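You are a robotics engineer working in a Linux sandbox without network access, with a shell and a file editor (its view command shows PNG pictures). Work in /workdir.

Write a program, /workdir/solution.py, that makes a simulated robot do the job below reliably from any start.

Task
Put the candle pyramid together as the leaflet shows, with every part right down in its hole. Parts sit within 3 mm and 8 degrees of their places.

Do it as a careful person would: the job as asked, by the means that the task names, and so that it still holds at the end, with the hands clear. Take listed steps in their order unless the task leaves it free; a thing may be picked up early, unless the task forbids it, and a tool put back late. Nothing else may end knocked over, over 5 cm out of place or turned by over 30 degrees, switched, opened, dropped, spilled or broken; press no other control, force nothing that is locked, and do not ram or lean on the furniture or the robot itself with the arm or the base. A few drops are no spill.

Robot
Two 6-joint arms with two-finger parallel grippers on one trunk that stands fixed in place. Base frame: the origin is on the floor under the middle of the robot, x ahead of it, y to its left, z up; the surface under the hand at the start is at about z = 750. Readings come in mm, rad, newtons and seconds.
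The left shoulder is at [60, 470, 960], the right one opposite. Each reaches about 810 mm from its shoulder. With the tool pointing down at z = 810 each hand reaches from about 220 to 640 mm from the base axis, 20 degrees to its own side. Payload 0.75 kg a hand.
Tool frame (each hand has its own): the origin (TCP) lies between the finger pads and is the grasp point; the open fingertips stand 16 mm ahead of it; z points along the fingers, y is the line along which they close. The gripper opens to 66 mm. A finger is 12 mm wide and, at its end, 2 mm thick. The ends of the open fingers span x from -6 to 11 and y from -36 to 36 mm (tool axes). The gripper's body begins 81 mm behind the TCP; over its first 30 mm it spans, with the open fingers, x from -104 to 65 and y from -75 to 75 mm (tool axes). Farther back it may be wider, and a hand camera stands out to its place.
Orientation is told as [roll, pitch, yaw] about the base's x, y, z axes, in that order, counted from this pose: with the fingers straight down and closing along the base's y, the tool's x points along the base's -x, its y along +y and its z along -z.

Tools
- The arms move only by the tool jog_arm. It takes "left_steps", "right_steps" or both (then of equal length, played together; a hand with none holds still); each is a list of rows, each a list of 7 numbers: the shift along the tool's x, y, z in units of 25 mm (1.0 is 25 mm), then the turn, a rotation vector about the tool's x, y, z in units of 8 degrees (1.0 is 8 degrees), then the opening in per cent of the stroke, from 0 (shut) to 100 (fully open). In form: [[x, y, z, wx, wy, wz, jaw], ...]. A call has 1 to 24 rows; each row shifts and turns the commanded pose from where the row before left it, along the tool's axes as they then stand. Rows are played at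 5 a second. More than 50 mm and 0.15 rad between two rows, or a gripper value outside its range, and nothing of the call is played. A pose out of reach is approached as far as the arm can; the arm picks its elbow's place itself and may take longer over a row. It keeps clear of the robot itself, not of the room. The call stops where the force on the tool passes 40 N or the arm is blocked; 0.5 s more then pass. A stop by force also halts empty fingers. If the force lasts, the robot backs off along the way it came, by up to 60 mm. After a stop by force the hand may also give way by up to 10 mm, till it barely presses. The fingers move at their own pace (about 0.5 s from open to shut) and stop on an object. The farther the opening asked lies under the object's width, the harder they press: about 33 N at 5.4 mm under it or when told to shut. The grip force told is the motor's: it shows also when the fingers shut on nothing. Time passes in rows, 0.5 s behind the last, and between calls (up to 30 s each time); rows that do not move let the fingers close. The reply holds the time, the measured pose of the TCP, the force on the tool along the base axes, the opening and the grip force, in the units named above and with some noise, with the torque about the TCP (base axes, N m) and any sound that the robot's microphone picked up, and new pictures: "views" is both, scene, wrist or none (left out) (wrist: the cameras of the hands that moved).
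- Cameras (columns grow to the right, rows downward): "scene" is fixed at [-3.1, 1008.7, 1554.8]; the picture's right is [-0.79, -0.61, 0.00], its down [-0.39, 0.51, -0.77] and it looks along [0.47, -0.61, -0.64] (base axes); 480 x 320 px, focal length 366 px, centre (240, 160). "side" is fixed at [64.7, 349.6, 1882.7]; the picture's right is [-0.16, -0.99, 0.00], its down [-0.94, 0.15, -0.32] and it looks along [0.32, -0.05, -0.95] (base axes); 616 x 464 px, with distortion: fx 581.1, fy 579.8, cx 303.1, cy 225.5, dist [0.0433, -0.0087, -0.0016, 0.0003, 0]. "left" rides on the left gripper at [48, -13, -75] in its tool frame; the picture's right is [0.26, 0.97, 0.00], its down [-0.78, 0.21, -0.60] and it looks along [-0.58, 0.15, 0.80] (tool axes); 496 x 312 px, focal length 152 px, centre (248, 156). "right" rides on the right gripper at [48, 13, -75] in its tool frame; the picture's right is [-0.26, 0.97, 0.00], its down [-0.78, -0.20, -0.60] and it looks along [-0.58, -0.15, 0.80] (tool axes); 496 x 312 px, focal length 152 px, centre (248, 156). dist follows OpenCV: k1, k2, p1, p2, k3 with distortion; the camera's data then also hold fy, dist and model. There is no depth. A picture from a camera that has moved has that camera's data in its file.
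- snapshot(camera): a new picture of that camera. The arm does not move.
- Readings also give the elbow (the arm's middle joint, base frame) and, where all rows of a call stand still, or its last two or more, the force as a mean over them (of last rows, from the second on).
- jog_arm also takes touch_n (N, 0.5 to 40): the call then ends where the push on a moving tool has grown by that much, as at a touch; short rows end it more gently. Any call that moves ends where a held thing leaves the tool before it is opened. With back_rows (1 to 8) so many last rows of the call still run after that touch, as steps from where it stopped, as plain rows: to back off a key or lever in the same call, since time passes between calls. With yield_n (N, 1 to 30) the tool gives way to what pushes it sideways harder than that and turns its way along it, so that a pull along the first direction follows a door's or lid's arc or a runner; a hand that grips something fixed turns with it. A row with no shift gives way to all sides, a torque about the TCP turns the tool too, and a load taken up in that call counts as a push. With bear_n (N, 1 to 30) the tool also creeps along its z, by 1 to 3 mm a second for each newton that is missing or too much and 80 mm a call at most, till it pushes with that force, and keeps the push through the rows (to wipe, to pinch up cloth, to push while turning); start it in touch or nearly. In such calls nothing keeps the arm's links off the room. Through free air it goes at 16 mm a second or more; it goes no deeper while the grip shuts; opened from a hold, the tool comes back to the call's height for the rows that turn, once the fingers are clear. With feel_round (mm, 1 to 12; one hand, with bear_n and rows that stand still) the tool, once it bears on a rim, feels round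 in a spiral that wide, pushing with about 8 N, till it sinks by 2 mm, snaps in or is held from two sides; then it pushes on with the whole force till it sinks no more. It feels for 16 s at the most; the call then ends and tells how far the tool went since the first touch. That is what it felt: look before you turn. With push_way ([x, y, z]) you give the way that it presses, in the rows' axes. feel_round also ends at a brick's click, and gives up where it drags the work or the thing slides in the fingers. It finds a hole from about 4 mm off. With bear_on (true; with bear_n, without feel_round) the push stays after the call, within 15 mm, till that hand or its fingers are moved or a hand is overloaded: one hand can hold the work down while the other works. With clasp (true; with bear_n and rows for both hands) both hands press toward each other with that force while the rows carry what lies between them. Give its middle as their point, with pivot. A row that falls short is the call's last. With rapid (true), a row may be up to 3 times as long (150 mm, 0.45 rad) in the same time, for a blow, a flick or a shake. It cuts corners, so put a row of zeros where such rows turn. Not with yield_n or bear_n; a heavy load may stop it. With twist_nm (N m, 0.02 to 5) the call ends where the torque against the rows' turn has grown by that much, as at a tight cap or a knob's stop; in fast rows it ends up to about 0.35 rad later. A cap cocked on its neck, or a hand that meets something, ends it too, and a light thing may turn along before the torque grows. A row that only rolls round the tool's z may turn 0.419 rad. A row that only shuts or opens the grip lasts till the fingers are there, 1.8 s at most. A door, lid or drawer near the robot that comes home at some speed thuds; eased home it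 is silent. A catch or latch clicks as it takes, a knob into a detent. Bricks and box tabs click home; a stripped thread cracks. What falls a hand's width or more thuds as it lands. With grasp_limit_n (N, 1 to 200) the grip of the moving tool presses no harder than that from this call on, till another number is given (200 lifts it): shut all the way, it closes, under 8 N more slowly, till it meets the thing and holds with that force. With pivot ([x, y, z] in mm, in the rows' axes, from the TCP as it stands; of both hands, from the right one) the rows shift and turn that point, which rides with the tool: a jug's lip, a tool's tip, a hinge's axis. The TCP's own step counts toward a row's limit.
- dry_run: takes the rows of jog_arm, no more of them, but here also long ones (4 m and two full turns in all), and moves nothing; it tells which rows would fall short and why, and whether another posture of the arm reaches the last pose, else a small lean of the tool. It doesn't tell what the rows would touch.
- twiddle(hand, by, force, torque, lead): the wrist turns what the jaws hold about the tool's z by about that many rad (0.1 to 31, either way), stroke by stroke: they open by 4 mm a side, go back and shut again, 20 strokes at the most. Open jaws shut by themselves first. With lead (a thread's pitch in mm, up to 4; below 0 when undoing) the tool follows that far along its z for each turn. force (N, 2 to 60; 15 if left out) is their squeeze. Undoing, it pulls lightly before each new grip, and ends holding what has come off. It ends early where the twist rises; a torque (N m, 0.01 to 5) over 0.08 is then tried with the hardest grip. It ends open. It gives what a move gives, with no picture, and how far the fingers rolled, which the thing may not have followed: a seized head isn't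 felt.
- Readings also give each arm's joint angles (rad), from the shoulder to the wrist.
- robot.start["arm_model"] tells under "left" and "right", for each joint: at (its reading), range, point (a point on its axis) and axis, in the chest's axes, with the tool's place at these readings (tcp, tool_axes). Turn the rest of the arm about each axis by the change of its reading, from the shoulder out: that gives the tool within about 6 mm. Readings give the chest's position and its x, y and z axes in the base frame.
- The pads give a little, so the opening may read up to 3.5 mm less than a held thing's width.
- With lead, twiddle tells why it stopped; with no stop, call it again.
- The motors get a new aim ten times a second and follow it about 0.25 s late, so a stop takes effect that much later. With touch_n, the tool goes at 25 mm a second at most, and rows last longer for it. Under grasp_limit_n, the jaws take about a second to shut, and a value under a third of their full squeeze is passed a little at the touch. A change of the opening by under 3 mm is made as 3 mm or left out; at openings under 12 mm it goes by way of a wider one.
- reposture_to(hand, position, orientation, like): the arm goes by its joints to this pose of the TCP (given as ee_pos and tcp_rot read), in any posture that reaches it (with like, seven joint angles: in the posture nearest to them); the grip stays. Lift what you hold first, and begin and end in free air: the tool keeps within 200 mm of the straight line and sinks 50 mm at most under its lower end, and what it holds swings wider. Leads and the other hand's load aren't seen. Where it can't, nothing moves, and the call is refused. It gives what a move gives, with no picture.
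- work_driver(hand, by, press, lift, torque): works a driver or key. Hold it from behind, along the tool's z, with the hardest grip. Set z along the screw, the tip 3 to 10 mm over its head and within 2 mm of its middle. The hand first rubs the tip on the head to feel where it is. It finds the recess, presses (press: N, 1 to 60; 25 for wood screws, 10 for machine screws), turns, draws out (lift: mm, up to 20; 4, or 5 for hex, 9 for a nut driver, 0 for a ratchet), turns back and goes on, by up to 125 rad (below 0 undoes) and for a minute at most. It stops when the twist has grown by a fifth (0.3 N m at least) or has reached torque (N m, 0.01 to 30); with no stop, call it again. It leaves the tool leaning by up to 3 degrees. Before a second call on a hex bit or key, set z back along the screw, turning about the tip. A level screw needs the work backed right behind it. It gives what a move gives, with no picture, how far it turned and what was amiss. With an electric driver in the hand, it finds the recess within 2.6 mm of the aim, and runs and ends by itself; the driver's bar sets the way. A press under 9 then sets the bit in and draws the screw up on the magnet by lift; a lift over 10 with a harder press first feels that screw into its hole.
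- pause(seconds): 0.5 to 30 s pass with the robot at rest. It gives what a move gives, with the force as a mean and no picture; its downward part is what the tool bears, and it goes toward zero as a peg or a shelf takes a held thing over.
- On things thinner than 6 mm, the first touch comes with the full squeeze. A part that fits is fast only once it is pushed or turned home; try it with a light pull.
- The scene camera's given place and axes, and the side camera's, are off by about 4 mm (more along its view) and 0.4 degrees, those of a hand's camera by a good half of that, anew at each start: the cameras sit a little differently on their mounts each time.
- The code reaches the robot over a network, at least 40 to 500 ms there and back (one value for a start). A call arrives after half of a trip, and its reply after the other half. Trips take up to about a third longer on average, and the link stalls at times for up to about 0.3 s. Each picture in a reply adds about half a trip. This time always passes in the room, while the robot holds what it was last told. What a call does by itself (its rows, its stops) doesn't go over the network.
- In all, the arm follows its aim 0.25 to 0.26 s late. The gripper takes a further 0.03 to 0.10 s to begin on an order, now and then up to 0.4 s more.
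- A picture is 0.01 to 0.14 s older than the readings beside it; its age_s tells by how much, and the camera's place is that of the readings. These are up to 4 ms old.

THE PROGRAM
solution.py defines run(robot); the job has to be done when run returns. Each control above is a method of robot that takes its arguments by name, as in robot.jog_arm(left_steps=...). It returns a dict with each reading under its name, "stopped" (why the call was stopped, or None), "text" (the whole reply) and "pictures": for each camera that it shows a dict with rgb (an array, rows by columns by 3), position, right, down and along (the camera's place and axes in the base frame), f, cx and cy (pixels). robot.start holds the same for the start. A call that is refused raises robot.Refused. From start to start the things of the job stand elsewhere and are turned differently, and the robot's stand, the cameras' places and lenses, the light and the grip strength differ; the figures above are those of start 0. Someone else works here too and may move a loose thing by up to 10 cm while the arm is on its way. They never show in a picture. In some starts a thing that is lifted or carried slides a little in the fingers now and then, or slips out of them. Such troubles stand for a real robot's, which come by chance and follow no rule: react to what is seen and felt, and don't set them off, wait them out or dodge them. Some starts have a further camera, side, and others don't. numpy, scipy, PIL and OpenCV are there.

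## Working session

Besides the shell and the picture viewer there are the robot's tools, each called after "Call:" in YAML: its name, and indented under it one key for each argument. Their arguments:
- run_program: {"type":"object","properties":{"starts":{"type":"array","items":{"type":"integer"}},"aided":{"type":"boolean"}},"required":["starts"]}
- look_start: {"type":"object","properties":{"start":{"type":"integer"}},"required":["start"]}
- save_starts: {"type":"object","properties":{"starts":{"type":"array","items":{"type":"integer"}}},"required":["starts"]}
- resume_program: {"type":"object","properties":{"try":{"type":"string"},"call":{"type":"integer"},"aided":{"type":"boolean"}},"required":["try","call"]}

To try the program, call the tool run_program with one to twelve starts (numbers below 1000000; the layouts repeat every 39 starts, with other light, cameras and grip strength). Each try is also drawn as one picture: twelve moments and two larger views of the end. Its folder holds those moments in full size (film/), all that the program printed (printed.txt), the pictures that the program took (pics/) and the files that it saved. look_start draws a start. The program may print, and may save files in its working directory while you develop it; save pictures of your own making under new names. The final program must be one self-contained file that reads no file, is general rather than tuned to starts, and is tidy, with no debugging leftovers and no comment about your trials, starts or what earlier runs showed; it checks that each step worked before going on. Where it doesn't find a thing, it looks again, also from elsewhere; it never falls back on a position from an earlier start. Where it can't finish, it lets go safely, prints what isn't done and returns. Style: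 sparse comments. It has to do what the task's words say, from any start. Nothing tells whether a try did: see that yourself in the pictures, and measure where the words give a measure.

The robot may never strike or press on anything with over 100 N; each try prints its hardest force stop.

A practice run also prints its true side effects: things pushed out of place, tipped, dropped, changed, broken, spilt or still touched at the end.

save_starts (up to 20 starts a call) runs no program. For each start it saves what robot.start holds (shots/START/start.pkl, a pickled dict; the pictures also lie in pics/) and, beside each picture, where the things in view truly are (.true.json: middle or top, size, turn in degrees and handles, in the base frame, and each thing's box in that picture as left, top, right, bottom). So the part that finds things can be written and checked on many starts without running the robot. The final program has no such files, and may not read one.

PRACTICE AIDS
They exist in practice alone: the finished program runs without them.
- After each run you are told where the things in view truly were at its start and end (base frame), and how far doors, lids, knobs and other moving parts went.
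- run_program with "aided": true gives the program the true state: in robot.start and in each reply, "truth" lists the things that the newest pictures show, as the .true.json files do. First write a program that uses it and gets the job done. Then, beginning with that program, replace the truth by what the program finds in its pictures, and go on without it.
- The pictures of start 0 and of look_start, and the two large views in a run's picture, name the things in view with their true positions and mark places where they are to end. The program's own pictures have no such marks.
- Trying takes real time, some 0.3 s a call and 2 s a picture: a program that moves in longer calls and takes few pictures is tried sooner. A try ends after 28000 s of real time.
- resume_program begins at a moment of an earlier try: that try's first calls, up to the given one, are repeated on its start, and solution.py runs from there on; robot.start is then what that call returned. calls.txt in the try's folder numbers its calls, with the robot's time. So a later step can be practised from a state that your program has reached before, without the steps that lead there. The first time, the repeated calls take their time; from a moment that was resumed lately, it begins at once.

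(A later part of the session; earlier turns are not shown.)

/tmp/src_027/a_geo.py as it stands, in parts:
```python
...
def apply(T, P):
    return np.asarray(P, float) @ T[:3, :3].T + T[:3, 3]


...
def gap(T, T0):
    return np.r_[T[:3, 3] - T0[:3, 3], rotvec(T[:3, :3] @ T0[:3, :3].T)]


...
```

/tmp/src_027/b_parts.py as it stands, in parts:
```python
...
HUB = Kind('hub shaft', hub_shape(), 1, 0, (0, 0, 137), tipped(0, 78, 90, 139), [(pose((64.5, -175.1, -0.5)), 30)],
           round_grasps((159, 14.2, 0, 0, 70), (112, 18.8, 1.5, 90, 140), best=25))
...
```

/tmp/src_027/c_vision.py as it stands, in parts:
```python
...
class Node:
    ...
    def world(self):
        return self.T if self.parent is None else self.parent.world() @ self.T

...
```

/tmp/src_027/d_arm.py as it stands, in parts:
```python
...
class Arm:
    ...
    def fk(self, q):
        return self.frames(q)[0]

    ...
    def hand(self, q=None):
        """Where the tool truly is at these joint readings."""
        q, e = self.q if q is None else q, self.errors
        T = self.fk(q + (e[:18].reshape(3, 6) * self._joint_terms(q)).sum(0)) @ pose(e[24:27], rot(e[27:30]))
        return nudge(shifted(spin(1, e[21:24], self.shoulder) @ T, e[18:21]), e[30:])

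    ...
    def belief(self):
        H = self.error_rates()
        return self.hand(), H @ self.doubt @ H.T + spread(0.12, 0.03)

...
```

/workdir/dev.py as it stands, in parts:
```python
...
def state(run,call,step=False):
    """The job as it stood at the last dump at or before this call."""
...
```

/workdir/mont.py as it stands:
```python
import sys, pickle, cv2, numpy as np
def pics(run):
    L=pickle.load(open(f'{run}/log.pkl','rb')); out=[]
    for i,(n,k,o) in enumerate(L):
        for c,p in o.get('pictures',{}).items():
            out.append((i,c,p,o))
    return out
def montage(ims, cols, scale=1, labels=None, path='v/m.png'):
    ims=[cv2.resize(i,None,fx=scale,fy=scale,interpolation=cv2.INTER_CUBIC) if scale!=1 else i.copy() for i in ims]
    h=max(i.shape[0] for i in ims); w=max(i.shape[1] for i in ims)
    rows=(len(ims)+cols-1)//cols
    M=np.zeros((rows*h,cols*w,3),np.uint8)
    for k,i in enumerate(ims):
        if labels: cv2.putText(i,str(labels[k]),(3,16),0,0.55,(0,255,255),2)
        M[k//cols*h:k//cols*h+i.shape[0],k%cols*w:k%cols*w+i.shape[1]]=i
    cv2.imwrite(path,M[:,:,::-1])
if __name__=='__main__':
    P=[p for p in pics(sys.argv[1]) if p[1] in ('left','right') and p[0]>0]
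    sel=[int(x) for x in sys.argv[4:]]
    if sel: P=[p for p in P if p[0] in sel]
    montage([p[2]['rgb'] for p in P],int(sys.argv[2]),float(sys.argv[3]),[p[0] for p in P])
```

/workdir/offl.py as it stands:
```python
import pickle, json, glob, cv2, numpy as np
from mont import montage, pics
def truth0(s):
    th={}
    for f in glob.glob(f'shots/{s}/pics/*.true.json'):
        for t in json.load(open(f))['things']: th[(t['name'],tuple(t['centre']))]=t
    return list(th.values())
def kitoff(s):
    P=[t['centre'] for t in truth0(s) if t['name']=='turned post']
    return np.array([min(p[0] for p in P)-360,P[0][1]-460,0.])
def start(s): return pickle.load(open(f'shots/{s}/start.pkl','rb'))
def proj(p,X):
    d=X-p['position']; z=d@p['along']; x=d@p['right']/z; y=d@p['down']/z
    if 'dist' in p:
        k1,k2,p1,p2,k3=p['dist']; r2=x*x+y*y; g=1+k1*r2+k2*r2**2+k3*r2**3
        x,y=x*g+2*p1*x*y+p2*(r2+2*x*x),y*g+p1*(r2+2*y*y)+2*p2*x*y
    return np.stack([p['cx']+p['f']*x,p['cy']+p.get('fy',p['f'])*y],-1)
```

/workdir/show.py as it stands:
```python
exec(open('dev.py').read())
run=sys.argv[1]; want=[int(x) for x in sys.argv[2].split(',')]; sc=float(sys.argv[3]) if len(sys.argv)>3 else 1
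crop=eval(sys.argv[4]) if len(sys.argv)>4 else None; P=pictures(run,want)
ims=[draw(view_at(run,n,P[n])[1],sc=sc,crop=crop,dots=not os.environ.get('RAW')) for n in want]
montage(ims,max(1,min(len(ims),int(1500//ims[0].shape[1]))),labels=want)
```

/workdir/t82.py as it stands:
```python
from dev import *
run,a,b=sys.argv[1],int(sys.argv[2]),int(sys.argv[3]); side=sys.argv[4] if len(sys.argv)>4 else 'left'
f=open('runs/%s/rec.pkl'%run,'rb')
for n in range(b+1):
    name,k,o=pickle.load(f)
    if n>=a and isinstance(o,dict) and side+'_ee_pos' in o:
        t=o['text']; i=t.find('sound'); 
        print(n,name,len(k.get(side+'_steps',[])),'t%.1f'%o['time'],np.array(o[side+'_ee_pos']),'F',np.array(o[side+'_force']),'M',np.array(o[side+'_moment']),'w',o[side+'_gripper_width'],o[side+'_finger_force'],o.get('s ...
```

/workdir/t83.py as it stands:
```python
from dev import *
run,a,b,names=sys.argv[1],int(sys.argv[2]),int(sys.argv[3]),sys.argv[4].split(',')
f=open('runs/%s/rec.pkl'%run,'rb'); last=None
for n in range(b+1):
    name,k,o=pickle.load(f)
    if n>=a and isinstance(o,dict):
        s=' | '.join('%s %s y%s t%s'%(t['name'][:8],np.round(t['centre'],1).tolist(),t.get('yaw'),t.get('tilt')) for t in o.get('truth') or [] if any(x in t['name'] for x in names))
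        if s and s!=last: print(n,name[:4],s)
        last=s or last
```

```bash
cd /workdir; python show.py 027_start78 "889,899,929,942,988,1001" 1.5 "(80,0,410,220)" 2>&1 | tail -3; python t82.py 027_start78 888 931 | cut -c1-140 | head -24; python t83.py 027_start78 886 1001 hub | awk 'NR%4==1' | head
```

```text
888 jog_arm 5 t1332.0 [ 525.   316.3 1009.8] F [-0.5 -0.2 -0.8] M [-0.03 -0.03  0.03] w 2.8 23.3 None []
890 jog_arm 6 t1334.2 [524.2 316.  996.9] F [-0.9 -1.2  2. ] M [-0.03 -0.05  0.03] w 2.8 23.0 None []
891 jog_arm 3 t1335.5 [524.8 316.6 996.4] F [ 0.9 -1.2  1.9] M [ 0.    0.05 -0.03] w 2.8 23.3 None []
892 jog_arm 3 t1336.7 [523.8 316.1 996.6] F [-0.5  1.  -0.8] M [ 0.01 -0.03  0.04] w 2.8 23.1 None []
893 jog_arm 3 t1337.9 [525.2 315.3 996.3] F [-0.4  0.1  0.5] M [-0.03 -0.01  0.  ] w 2.8 23.1 None []
894 jog_arm 3 t1339.2 [524.8 316.3 996.7] F [-1.1 -0.8  1.9] M [-0.01  0.02 -0.02] w 2.8 22.6 None []
895 jog_arm 3 t1340.4 [525.7 316.9 996.7] F [ 0.5 -1.3  2.4] M [-0.05  0.03  0.04] w 2.8 22.6 None []
896 jog_arm 3 t1341.6 [525.2 317.1 996.9] F [-2.   0.1  0.1] M [-0.01 -0.04  0.03] w 2.8 22.5 None []
897 jog_arm 3 t1342.8 [526.1 317.  996.8] F [ 1.6 -0.4  1.6] M [0.01 0.01 0.03] w 2.8 22.9 None []
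898 jog_arm 3 t1344.1 [524.4 315.2 996.3] F [ 0.  -0.7  1.6] M [ 0.06 -0.03  0.02] w 2.8 22.9 None []
900 jog_arm 3 t1345.9 [525.8 316.6 996.6] F [ 0.9 -1.1  2.1] M [ 0.   -0.05 -0.01] w 2.8 22.6 None []
901 jog_arm 3 t1347.1 [525.8 316.8 996.4] F [ 1.2 -0.4  2.7] M [ 0.04  0.   -0.04] w 2.8 23.2 None []
902 jog_arm 3 t1348.3 [525.  317.  996.5] F [ 0.2 -0.4  0.8] M [-0.03 -0.03 -0.02] w 2.8 23.0 None []
903 jog_arm 3 t1349.6 [524.7 317.8 996.7] F [-1.1  0.1 -0.3] M [0.02 0.02 0.  ] w 2.8 22.8 None []
904 jog_arm 3 t1350.8 [524.6 317.3 996.6] F [-2.5  0.1  0.3] M [-0.04 -0.04  0.  ] w 2.8 23.1 None []
905 jog_arm 3 t1352.0 [526.9 316.4 996.2] F [ 0.8 -1.   1.3] M [ 0.03 -0.01  0.03] w 2.8 23.0 None []
906 jog_arm 3 t1353.3 [524.7 316.2 996.1] F [-0.1 -0.5 -0.2] M [ 0.05 -0.01  0.03] w 2.8 22.8 None []
907 jog_arm 3 t1354.5 [525.2 314.5 996. ] F [ 0.8 -0.1  2.1] M [ 0.02  0.03 -0.03] w 2.8 22.8 None []
908 jog_arm 3 t1355.7 [525.3 315.4 996.3] F [ 0.  -1.7  0.9] M [0.   0.06 0.01] w 2.8 23.3 None []
910 jog_arm 3 t1357.4 [527.3 315.5 996.4] F [-1.4  0.3  2.4] M [ 0.01  0.03 -0.02] w 2.8 22.9 None []
911 jog_arm 3 t1358.6 [527.8 315.6 996.1] F [-1.  -1.1  2.2] M [ 0.04 -0.03  0.  ] w 2.8 23.4 None []
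912 jog_arm 3 t1359.9 [527.7 315.  996.1] F [ 0.7 -0.2  2.7] M [0.01 0.02 0.03] w 2.8 23.1 None []
913 jog_arm 3 t1361.1 [526.5 314.9 996.2] F [-0.9 -0.4  2. ] M [ 0.03 -0.01  0.04] w 2.8 23.2 None []
914 jog_arm 3 t1362.4 [526.7 316.  996.1] F [-1.5 -0.3  1.2] M [-0.02 -0.02  0.02] w 2.8 23.2 None []
886 snap hub shaf [522.0, 341.0, 887.0] y97.0 t0
892 jog_ hub shaf [521.0, 343.0, 887.0] y97.0 t1
896 jog_ hub shaf [522.0, 344.0, 887.0] y97.0 t1
901 jog_ hub shaf [523.0, 344.0, 887.0] y97.0 t1
907 jog_ hub shaf [522.0, 342.0, 887.0] y97.0 t0
912 jog_ hub shaf [523.0, 342.0, 887.0] y99.0 t1
916 jog_ hub shaf [522.0, 343.0, 887.0] y100.0 t0
924 jog_ hub shaf [523.0, 344.0, 887.0] y102.0 t1
930 jog_ hub shaf [523.0, 343.0, 887.0] y103.0 t1
936 jog_ hub shaf [523.0, 346.0, 887.0] y104.0 t2
```

View /workdir/v/m.png

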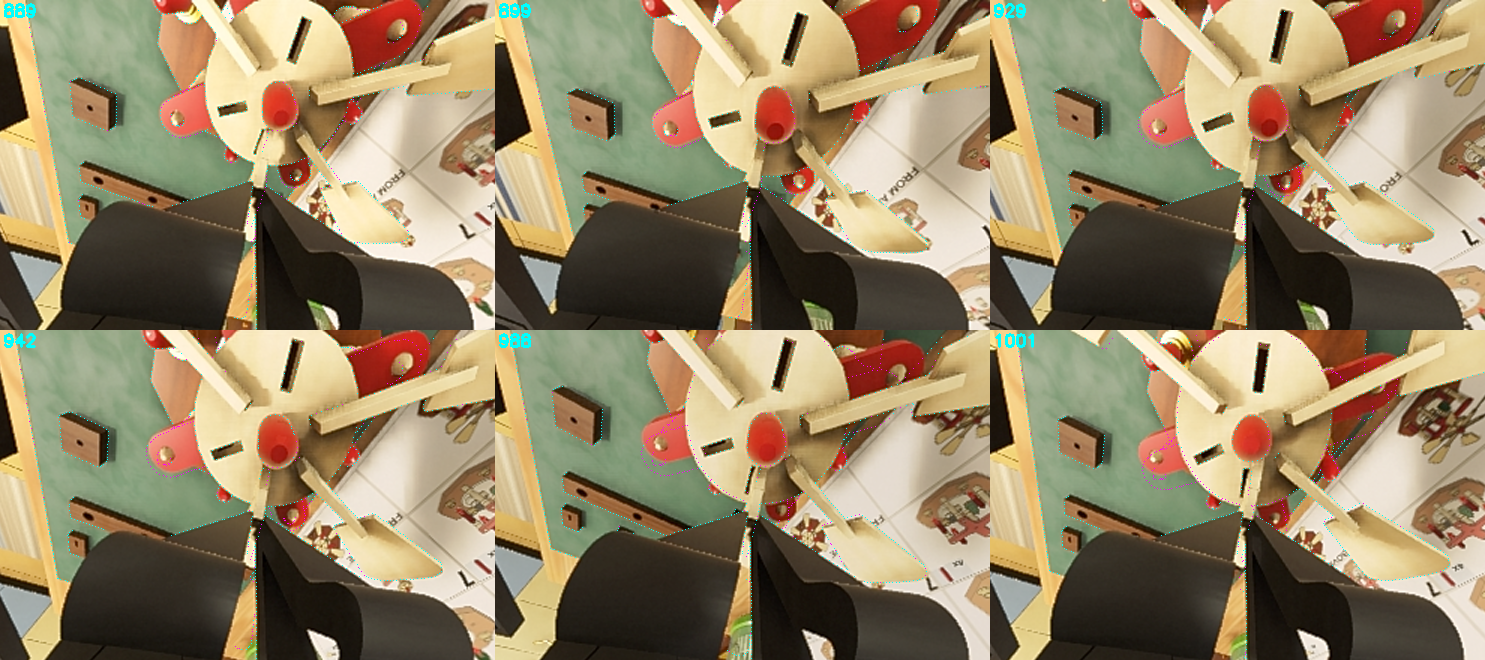

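```bash
cd /workdir; cat > t87.py <<'E'
from dev import *
run=sys.argv[1]
for n in map(int,sys.argv[2].split(',')):
    j=state(run,n+1); c=j.cell; p=next((p for p in c.parts if p.arm),None); arm=p.arm if p else c.left
    hub=next((q for q in c.parts if q.kind is HUB and q.seat),None)
    H,cov=arm.belief()
    print(n,'hand-fk',gap(arm.hand(),arm.fk(arm.q))*[1,1,1,57,57,57],'sd',np.sqrt(np.diag(cov)[:3]),'held',p and p.node.T[:3,3],'hub',hub and hub.world()[:3,3],hub and apply(hub.world(),(0,0,146)))
E
python t87.py 027_start78 864,883,886,889,899,909,929,942,950,1009,1015,1024,1028; cat t60.py; cat dev_log.py
```

```text
864 hand-fk [ 3.26  2.33 -4.6   9.41 -1.34  1.68] sd [0.55 0.46 0.44] held None hub [523.07 345.86 799.24] [523.19 345.62 945.24]
883 hand-fk [ 1.26  0.25 -8.85  6.33 -6.09 -1.1 ] sd [0.23 0.21 0.21] held [ 8.45  0.02 21.55] hub [523.07 345.86 799.24] [523.19 345.62 945.24]
886 hand-fk [ 2.54  2.09 -9.45  9.04 -1.36  2.14] sd [0.7  0.67 0.56] held [ 8.24  0.21 21.29] hub [523.01 345.85 799.22] [523.08 345.74 945.22]
889 hand-fk [ 1.58  2.57 -9.13  9.02 -1.35  0.91] sd [0.63 0.61 0.57] held [ 7.79  0.16 19.39] hub [523.02 345.98 799.21] [523.27 347.82 945.2 ]
899 hand-fk [ 1.06  2.57 -9.6   9.07 -1.2   0.5 ] sd [0.6 0.6 0.6] held [ 7.74  0.11 19.33] hub [523.05 346.16 799.15] [523.   347.35 945.14]
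909 hand-fk [ 1.46  2.64 -9.6   9.1  -1.27  0.52] sd [0.57 0.59 0.58] held [ 7.7   0.07 19.24] hub [523.14 346.26 799.1 ] [524.76 347.35 945.08]
929 hand-fk [ 1.65  2.55 -9.33  9.13 -1.25  0.61] sd [0.54 0.58 0.59] held [ 7.44 -0.22 19.68] hub [523.47 346.64 799.03] [526.25 349.82 944.97]
942 hand-fk [ 2.16  2.64 -8.52  9.13 -1.38  0.7 ] sd [0.56 0.58 0.6 ] held [ 6.84 -0.12 21.26] hub [523.62 346.77 799.04] [525.49 351.53 944.95]
950 hand-fk [ 2.28  2.5  -9.39  9.19 -1.13  0.99] sd [0.53 0.49 0.42] held [ 6.77  0.1  23.08] hub [523.45 346.76 799.11] [522.56 352.06 945.01]
1009 hand-fk [ 5.15  3.06 -2.2   9.12 -2.71  1.19] sd [0.58 0.43 0.34] held [11.55  0.08 24.36] hub [523.43 346.1  799.96] [523.67 348.3  945.95]
1015 hand-fk [ -1.81   0.43 -13.53   8.76   0.11  -0.19] sd [0.64 0.58 0.64] held [11.47  0.03 24.54] hub [523.93 346.04 799.77] [524.36 348.9  945.74]
1024 hand-fk [ -1.22   0.39 -14.04   8.82   0.13   0.06] sd [0.56 0.5  0.52] held [11.49 -0.07 24.55] hub [523.85 346.15 799.63] [524.59 348.79 945.6 ]
1028 hand-fk [ -1.86   0.12 -14.02   8.72   0.19  -0.39] sd [0.55 0.51 0.54] held [11.55 -0.14 24.46] hub [523.84 346.06 799.59] [524.37 348.8  945.56]
exec(open('dev.py').read())
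run=sys.argv[1]; a,b=int(sys.argv[2]),int(sys.argv[3])
f=open('runs/%s/rec.pkl'%run,'rb')
import io
S={}
g=open('runs/%s/states.pkl'%run,'rb')
while 1:
    try: n,st,bb=pickle.load(g)
    except EOFError: break
    if a<=n<=b and not st: S[n]=bb
for n in range(b+1):
    name,k,o=pickle.load(f)
    if n>=a and name=='snapshot' and n in S:
        j=_U(io.BytesIO(S[n])).load(); c=j.cell
        held=[p for p in c.parts if p.arm]
        if not held: continue
        p=held[0]; T=p.node.world()
        P=apply(T,p.kind.points); mid=(P.min(0)+P.max(0))/2
        tr=[t for t in o['truth'] if p.kind.name in str(t.get('name',''))]
        pass
        if tr:
            t=min(tr,key=lambda t:norm(np.array(t['centre'])-mid))
            print(n,'true',t['centre'],t['yaw'],t.get('tilt'),t['foot_top_z'],'est',apply(T,p.kind.shape.middle),'z',P[:,2].min().round(1),P[:,2].max().round(1),'yaw %.1f'%(math.atan2(T[1,0],T[0,0])/DEG),'pitch %.1f'%(-math.asin(T[2,0])/DEG), 'inhand',gap(p.node.T,globals().setdefault('T0',p.node.T))*(1,1,1,57,57,57))


import pickle as _pk, time as _tm
class _Rec:
    def __init__(s, robot):
        s._r, s.start, s.Refused, s._f, s.n = robot, robot.start, robot.Refused, open('rec.pkl', 'wb'), 0
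        s._put('start', {}, robot.start)
    def _put(s, name, k, o):
        if isinstance(o, dict) and o.get('pictures'):
            o = dict(o, pictures={c: dict(p, rgb=cv2.imencode('.png', p['rgb'])[1]) for c, p in o['pictures'].items()})
        _pk.dump((name, k, o), s._f); s._f.flush()
    def __getattr__(s, name):
        def f(**k):
            s.n += 1
            try: o = getattr(s._r, name)(**k)
            except s.Refused as e: s._put(name, k, str(e)); raise
            s._put(name, k, o); return o
        return f
_run = run
def run(robot):
    _run(robot if type(robot).__name__ == 'Replay' else _Rec(robot))


class _P(_pk.Pickler):
    def persistent_id(s, o):
        if isinstance(o, type) and _G.get(o.__name__) is o: return ('class', o.__name__)
        if isinstance(o, Kind): return ('kind', o.name)
        if isinstance(o, Shape): return ('shape', _shapes().index(o))
        if isinstance(o, _Rec) or isinstance(o, dict) and ('pictures' in o or 'text' in o): return ('none', 0)
def _shapes(): return [KIT, BASE, ROOM, STAND, LINK, PALM, FINGERS[1], FINGERS[-1], UNSEEN] + [k.shape for k in KINDS]
_JOB = [None, None]
def _dump(c, name, **k):
    if _JOB[1] == 'snapshot' or name == 'step':
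        import io
        b = io.BytesIO(); _P(b).dump(_JOB[0])
        with open('states.pkl', 'ab') as f: _pk.dump((c.robot.n, name == 'step', b.getvalue()), f)
    _JOB[1] = name
_wrap(Job, '__init__', None, lambda j, r: _JOB.__setitem__(0, j))
_wrap(Cell, 'call', None, _dump)
_wrap(Job, 'step', None, lambda j: _dump(j.cell, 'step'))
```

```bash
cd /workdir; cat src/c_vision.py | sed -n 1,243p | cut -c1-200 | grep -v "^    (.*[0-9],$" | awk 'NR>22'
```

```text
    (WHITE, 37, 36, 138, 6, -1, 5, -1, 3, 24),
    (WHITE, 49, 20, 106, 9, 0, 10, -1, 30, 32),
    (WHITE, 60, 6, -6, 14, -1, 9, -12, 24, 47),
    (RED, 235, 6, -113, 25, 7, 12, 10, -11, 27),
    (RED, 246, 12, -67, 28, 4, 7, -9, 0, 24),
    (RED, 242, 12, -21, 29, -2, 6, -4, 3, 15),
    (RED, 213, 19, -6, 42, -2, 6, -28, 1, 21),
    (GREEN, -45, -64, -122, 21, 16, 15, -2, -6, 44),
    (GREEN, -58, -66, -44, 25, 22, 7, 22, 5, 34),
    (BLACK, 47, 20, -147, 6, -2, 7, -2, 3, 38),
    (BLACK, 54, 8, -3, 25, -23, 25, -44, 0, 76),
    (STEEL, 45, 0, -30, 12, -5, 18, 0, 0, 70),
], float)
RNG = np.random.default_rng(0)


class Node:
    """A pose relative to a parent, with the shape that stands there."""

    def __init__(self, T, parent=None, shape=None):
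        self.T, self.parent, self.shape = T, parent, shape

    def world(self):
        return self.T if self.parent is None else self.parent.world() @ self.T

    def rides_on(self, node):
        return self is node or (self.parent is not None and self.parent.rides_on(node))


def spread(shift, turn):
    return np.diag(np.r_[np.broadcast_to(shift, 3), np.broadcast_to(turn, 3) * DEG] ** 2.0)


def sliding(shift, turn):
    return spread((shift, shift, 0.01), (0.01, 0.01, turn))


def mat_colour(rgb):
    r, g, b = rgb.reshape(-1, 3).T.astype(float)
    green = (g > 1.1 * r) & (g > 1.15 * b) & (g < 1.9 * r) & (g < 1.9 * b) & (g > 35)
    return np.median(rgb.reshape(-1, 3)[green], 0) if green.sum() > 1500 else None


def materials(rgb, mat):
    """For each pixel, how well it matches each material (0 to 255)."""
    rgb = cv2.GaussianBlur(rgb.astype(np.float32), (0, 0), 0.5)
    log = (np.log((rgb + 12) / (340 - rgb)) - np.log((mat + 12) / (340 - mat))).astype(np.float32)
    mix = np.array([[1, -1, 0], [0, -1, 1], [1 / 3, 1 / 3, 1 / 3]])
    like = np.zeros((OTHER + 1, *rgb.shape[:2]), np.float32)
    for row in COLOURS:
        L = np.zeros((3, 3))
        L[np.tril_indices(3)] = row[4:] * 0.013
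        d = cv2.transform(log, np.linalg.solve(L, np.c_[mix, -row[1:4] / 100]))
        t = 1 / (1 + cv2.transform(d * d, np.ones((1, 3)) / 6))
        like[int(row[0])] += (t * t) ** 2 * np.float32(np.linalg.det(L) ** -0.5)
    like[OTHER] = 0.15
    return (np.sqrt(like / like.sum(0)) * 255).astype(np.uint8)


class View:
    """One picture, the node of its camera and the nodes of the things that stood there."""

    def __init__(self, picture, camera, mat, bodies, hand=None):
        self.rgb, self.camera, self.bodies, self.hand = picture['rgb'], camera, bodies, hand
        self.f = np.array([picture['f'], picture.get('fy', picture['f'])])
        self.c = np.array([picture['cx'], picture['cy']]) - 0.5
        if picture.get('dist') is not None:
            lens = np.array([[self.f[0], 0, self.c[0]], [0, self.f[1], self.c[1]], [0, 0, 1]])
            self.rgb = cv2.undistort(self.rgb, lens, np.array(picture['dist'], float))
        self.size = np.array(self.rgb.shape[1::-1]) - (0, 12 if hand else 0)
        self.match = materials(self.rgb, mat)

    def eye(self):
        return self.camera.world()[:3, 3]

    def project(self, P):
        Q = apply(inv(self.camera.world()), P)
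        return Q[..., :2] / np.maximum(Q[..., 2:], 1e-3) * self.f + self.c, Q[..., 2]

    def inside(self, uv, border=3):
        return ((uv > border) & (uv < self.size - 1 - border)).all(-1)

    def rays(self, uv):
        return unit(np.c_[(uv - self.c) / self.f, np.ones(len(uv))]) @ self.camera.world()[:3, :3].T

    def cast(self, uv, without=()):
        bodies = [b for b in self.bodies if b not in without]
        depth, colour, which = cast([(b.shape, b.world()) for b in bodies], self.eye(), self.rays(uv))
        return depth, colour, np.array([self.bodies.index(b) for b in bodies] + [-1])[which]

    def lookup(self, colour, uv):
        u, v = (np.clip(np.rint(uv[..., k]), 0, self.size[k] - 1).astype(int) for k in (0, 1))
        return self.match[colour, v, u] * np.float32(1 / 255)


class Edges:
    """Points on the outlines of some bodies that a view should show, with the materials on both sides."""

    def __init__(self, view, targets, spacing=2.0):
        self.view, eye = view, view.eye()
        found = [np.zeros((0, 11))]
        for body in targets:
            if body in view.bodies:
                T = body.world()
                P, tangent, out, step, mark, usable = body.shape.outline(apply(inv(T), eye))
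                W = apply(T, P)
                uv, depth = view.project(W)
                k = np.nonzero(usable & (depth > 10) & view.inside(uv))[0]
                along, across = (view.project(W[k] + 0.1 * d[k] @ T[:3, :3].T)[0] - uv[k] for d in (tangent, out))
                n = unit(along[:, ::-1] * (1, -1))
                n *= np.sign(dot(n, across))[:, None]
                length = np.linalg.norm(along, axis=1) * 10 * step[k]
                rows = np.c_[W[k], uv[k], n, mark[k], depth[k], np.full(len(k), view.bodies.index(body)), length]
                found.append(rows[k * 0.618034 % 1 < length / spacing])
        rows = np.vstack(found)
        n, mark = len(rows), rows[:, 7] >= 0
        depth, colour, which = view.cast(np.vstack([rows[:, 3:5] - 0.3 * rows[:, 5:7], rows[:, 3:5] + 0.9 * rows[:, 5:7]]))
        far = np.linalg.norm(rows[:, :3] - eye, axis=1)
        seen = (which[:n] == rows[:, 9]) & (np.abs(depth[:n] - far) < 6 + 0.06 * far)
        seen &= mark | ((depth[n:] > far - 1) & (colour[n:] != colour[:n]))
        self.inner, self.outer = np.where(mark, rows[:, 7], colour[:n]).astype(int)[seen], colour[n:][seen]
        rows = rows[seen]
        self.W, self.uv, self.normal, self.depth = rows[:, :3], rows[:, 3:5], rows[:, 5:7], rows[:, 8]
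        self.body = rows[:, 9].astype(int)

    def rates(self, node, way):
        """Pixels that each point moves along `way` per nudge of a node."""
        view = self.view
        g = np.c_[way * view.f, -dot(way, self.uv - view.c)] / self.depth[:, None] @ view.camera.world()[:3, :3].T
        frame = np.eye(3) if node.parent is None else node.parent.world()[:3, :3]
        sign = np.array([b.rides_on(node) for b in view.bodies], float)[self.body] - view.camera.rides_on(node)
        return np.c_[g @ frame, cross(self.W - node.world()[:3, 3], g) @ frame] * sign[:, None]

    def search(self, reach):
        """Offset of the best fitting edge along each normal, and its quality from 0 to 1."""
        s = np.arange(-reach - 3, reach + 3.1, 0.5)
        uv = (self.uv[:, None] + self.normal[:, None] * s[:, None]).astype(np.float32)
        rgb = cv2.remap(self.view.rgb, uv[..., 0], uv[..., 1], cv2.INTER_CUBIC, borderMode=cv2.BORDER_REPLICATE)
        step = rgb[:, 2:].astype(np.float32) - rgb[:, :-2]
        sharp = np.linalg.norm(step, axis=2)
        a, b = self.view.lookup(self.inner[:, None], uv), self.view.lookup(self.outer[:, None], uv)
        a, b = a / (a + b + 0.15), b / (a + b + 0.15)
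        a[(self.inner == HOLE) | (self.inner == STEEL)] = 0.6
        b = np.where((self.outer == OTHER)[:, None], 0.8 - 0.8 * a, b)
        i = np.arange(6, len(s) - 6)
        within, beyond = (a[:, i - 2] + a[:, i - 4]) / 2, (b[:, i + 3] + b[:, i + 5]) / 2
        peak = (sharp[:, i - 1] >= sharp[:, i - 2]) & (sharp[:, i - 1] > sharp[:, i])
        peak &= (self.inner != HOLE)[:, None] | (step[:, i - 1].sum(2) > 0)
        quality = peak * np.minimum(1.6 * within, 1) * np.minimum(0.25 + 1.3 * beyond, 1)
        quality *= np.clip((sharp[:, i - 1] - 3) / (sharp[:, i - 1] + 8) * 1.3, 0, 1)
        best, n = (quality * np.exp(-0.7 * (s[i] / reach) ** 2)).argmax(1), np.arange(len(a))
        lo, mid, hi = (sharp[n, i[best] - 1 + d] for d in (-1, 0, 1))
        return s[i[best]] + np.clip(0.25 * (lo - hi) / np.minimum(lo - 2 * mid + hi, -1e-6), -0.5, 0.5), quality[n, best]


ROUGH, FINE = ((10, 5), (7, 3), (5, 2)), ((4, 1.5), (3, 1.0), (2, 0.6), (2, 0.5))


def fit(views, targets, priors, stages=FINE):
    """Moves the nodes in priors (node: mean, covariance) till the targets' outlines lie on the pictures' edges.

    Outlines may swell a little, in pixels and in mm, so that a part's thickness isn't taken for its distance."""
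    nodes = list(priors)
    for reach, scale in stages:
        H, b = np.eye(6 * len(nodes) + 2) / 0.4 ** 2, np.zeros(6 * len(nodes) + 2)
        for k, (mean, cov) in enumerate(priors.values()):
            part = slice(6 * k, 6 * k + 6)
            H[part, part] = np.linalg.inv(cov)
            b[part] = H[part, part] @ gap(mean, nodes[k].T)
        rows = [np.zeros((0, len(b) + 2))]
        for view in views:
            e = Edges(view, targets)
            if len(e.uv):
                rates = [e.rates(node, e.normal) for node in nodes]
                rows.append(np.column_stack([*e.search(reach), *rates, np.ones(len(e.uv)), view.f[0] / e.depth]))
        rows = np.vstack(rows)
        r, quality, J, x = rows[:, 0], rows[:, 1], rows[:, 2:], np.zeros(len(b))
        for _ in range(3):
            w = quality / (1 + ((r - J @ x) / scale) ** 2) ** 2 / max(scale, 0.8) ** 2
            total = H + J.T @ (J * w[:, None])
            x = np.linalg.solve(total, b + J.T @ (w * r))
        for node, d in zip(nodes, x[:-2].reshape(-1, 6)):
            node.T = nudge(node.T, d)
    cov = np.linalg.inv(total)
    return {node: cov[6 * k:6 * k + 6, 6 * k:6 * k + 6] for k, node in enumerate(nodes)}


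def support(views, targets, only=None):
    """Share of the targets' outline, or of that of one material, which the pictures bear out, and its number of points."""
    good = count = 0
    for view in views:
        e = Edges(view, targets)
        if len(e.uv):
            r, quality = e.search(2)
            borne = (np.minimum(quality * 2.5, 1) / (1 + (r / 0.9) ** 4))[(e.inner == only) | (only is None)]
            good, count = good + borne.sum(), count + len(borne)
    return good / (count + 3), count


def align(views, targets, node, cov, tries=500):
    """Coarse search for a node's pose by the materials on both sides of the outlines."""
    sets = []
    for view in views:
        e = Edges(view, targets, 4.0)
        k = RNG.permutation(len(e.uv))[:max(60, 300 // len(views))]
        if len(k):
            J = np.stack([e.rates(node, np.broadcast_to(way, e.uv.shape)) for way in np.eye(2)], 1)
            sets.append((view, e.uv[k], e.normal[k], J[k], e.inner[k], e.outer[k]))
    best, root = np.zeros(6), np.linalg.cholesky(cov)
    for scale in (1.3, 1.0, 0.6, 0.35, 0.2, 0.1):
        x = best + RNG.normal(size=(tries, 6)) * RNG.uniform(0.3, scale + 0.3, (tries, 1)) * scale @ root.T
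        x[0] = best
        score = -0.5 * (np.linalg.solve(root, x.T) ** 2).sum(0)
        for view, uv, normal, J, inner, outer in sets:
            at = uv + np.einsum('nij,tj->tni', J, x)
            margin = normal * (1.2 + 1.5 * scale)
            a, b = view.lookup(inner, at - margin), view.lookup(outer, at + margin)
            b = np.where(outer == OTHER, 1 - view.lookup(inner, at + margin), b)
            score += np.where(view.inside(at, 0), np.minimum(a + 0.1, 0.8) * np.minimum(b + 0.2, 0.8), 0.15).sum(1)
        best = x[score.argmax()]
    node.T = nudge(node.T, best)
```

```bash
cd /workdir && ls && wc -l src/* && cat build.sh
```

```text
build.sh
dev.py
dev_all.py
dev_arm.py
dev_ba.py
dev_cam.py
dev_find.py
dev_fing.py
dev_gmm.py
dev_k.py
dev_kit.py
dev_log.py
dev_shape.py
dev_trace.py
dev_truth.py
dev_views.py
e1.py
e2.py
e3.py
e4.py
e5.py
ed.py
edit1.py
explib.py
fl.py
found.pkl
mont.py
o1.txt
o2.txt
offl.py
pics
pk.py
pk2.py
plot.py
raw.py
runs
shots
show.py
sm.py
solution.py
src
start0
t1.py
t10.py
t11.py
t12.py
t13.py
t14.py
t15.py
t16.py
t17.py
t18.py
t19.py
t2.py
t20.py
t21.py
t22.py
t23.py
t24.py
t25.py
t26.py
t27.py
t28.py
t29.py
t3.py
t30.py
t31.py
t32.py
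t33.py
t34.py
t35.py
t36.py
t37.py
t38.py
t39.py
t4.py
t40.py
t41.py
t42.py
t43.py
t44.py
t45.py
t46.py
t47.py
t5.py
t50.py
t51.py
t52.py
t53.py
t54.py
t55.py
t55lib.py
t56.py
t57.py
t58.py
t59.py
t6.py
t60.py
t61.py
t62.py
t63.py
t64.py
t65.py
t66.py
t67.py
t68.py
t69.py
t7.py
t70.py
t71.py
t72.py
t73.py
t74.py
t75.py
t76.py
t77.py
t78.py
t79.py
t8.py
t80.py
t81.py
t82.py
t83.py
t84.py
t85.py
t86.py
t87.py
t9.py
tmp.py
trc.sh
tz.py
v
views_0.pkl
views_35.pkl
x1.py
x2.py
x3.py
x4.py
x5.py
x6.py
x7.py
x8.py
   293 src/a_geo.py
   172 src/b_parts.py
   243 src/c_vision.py
   164 src/d_arm.py
   315 src/e_cell.py
   200 src/f_paths.py
   170 src/g_find.py
   303 src/h_plan.py
   448 src/i_hands.py
   355 src/j_job.py
  2663 total
cat src/[a-z]_*.py "$@" > solution.py
```

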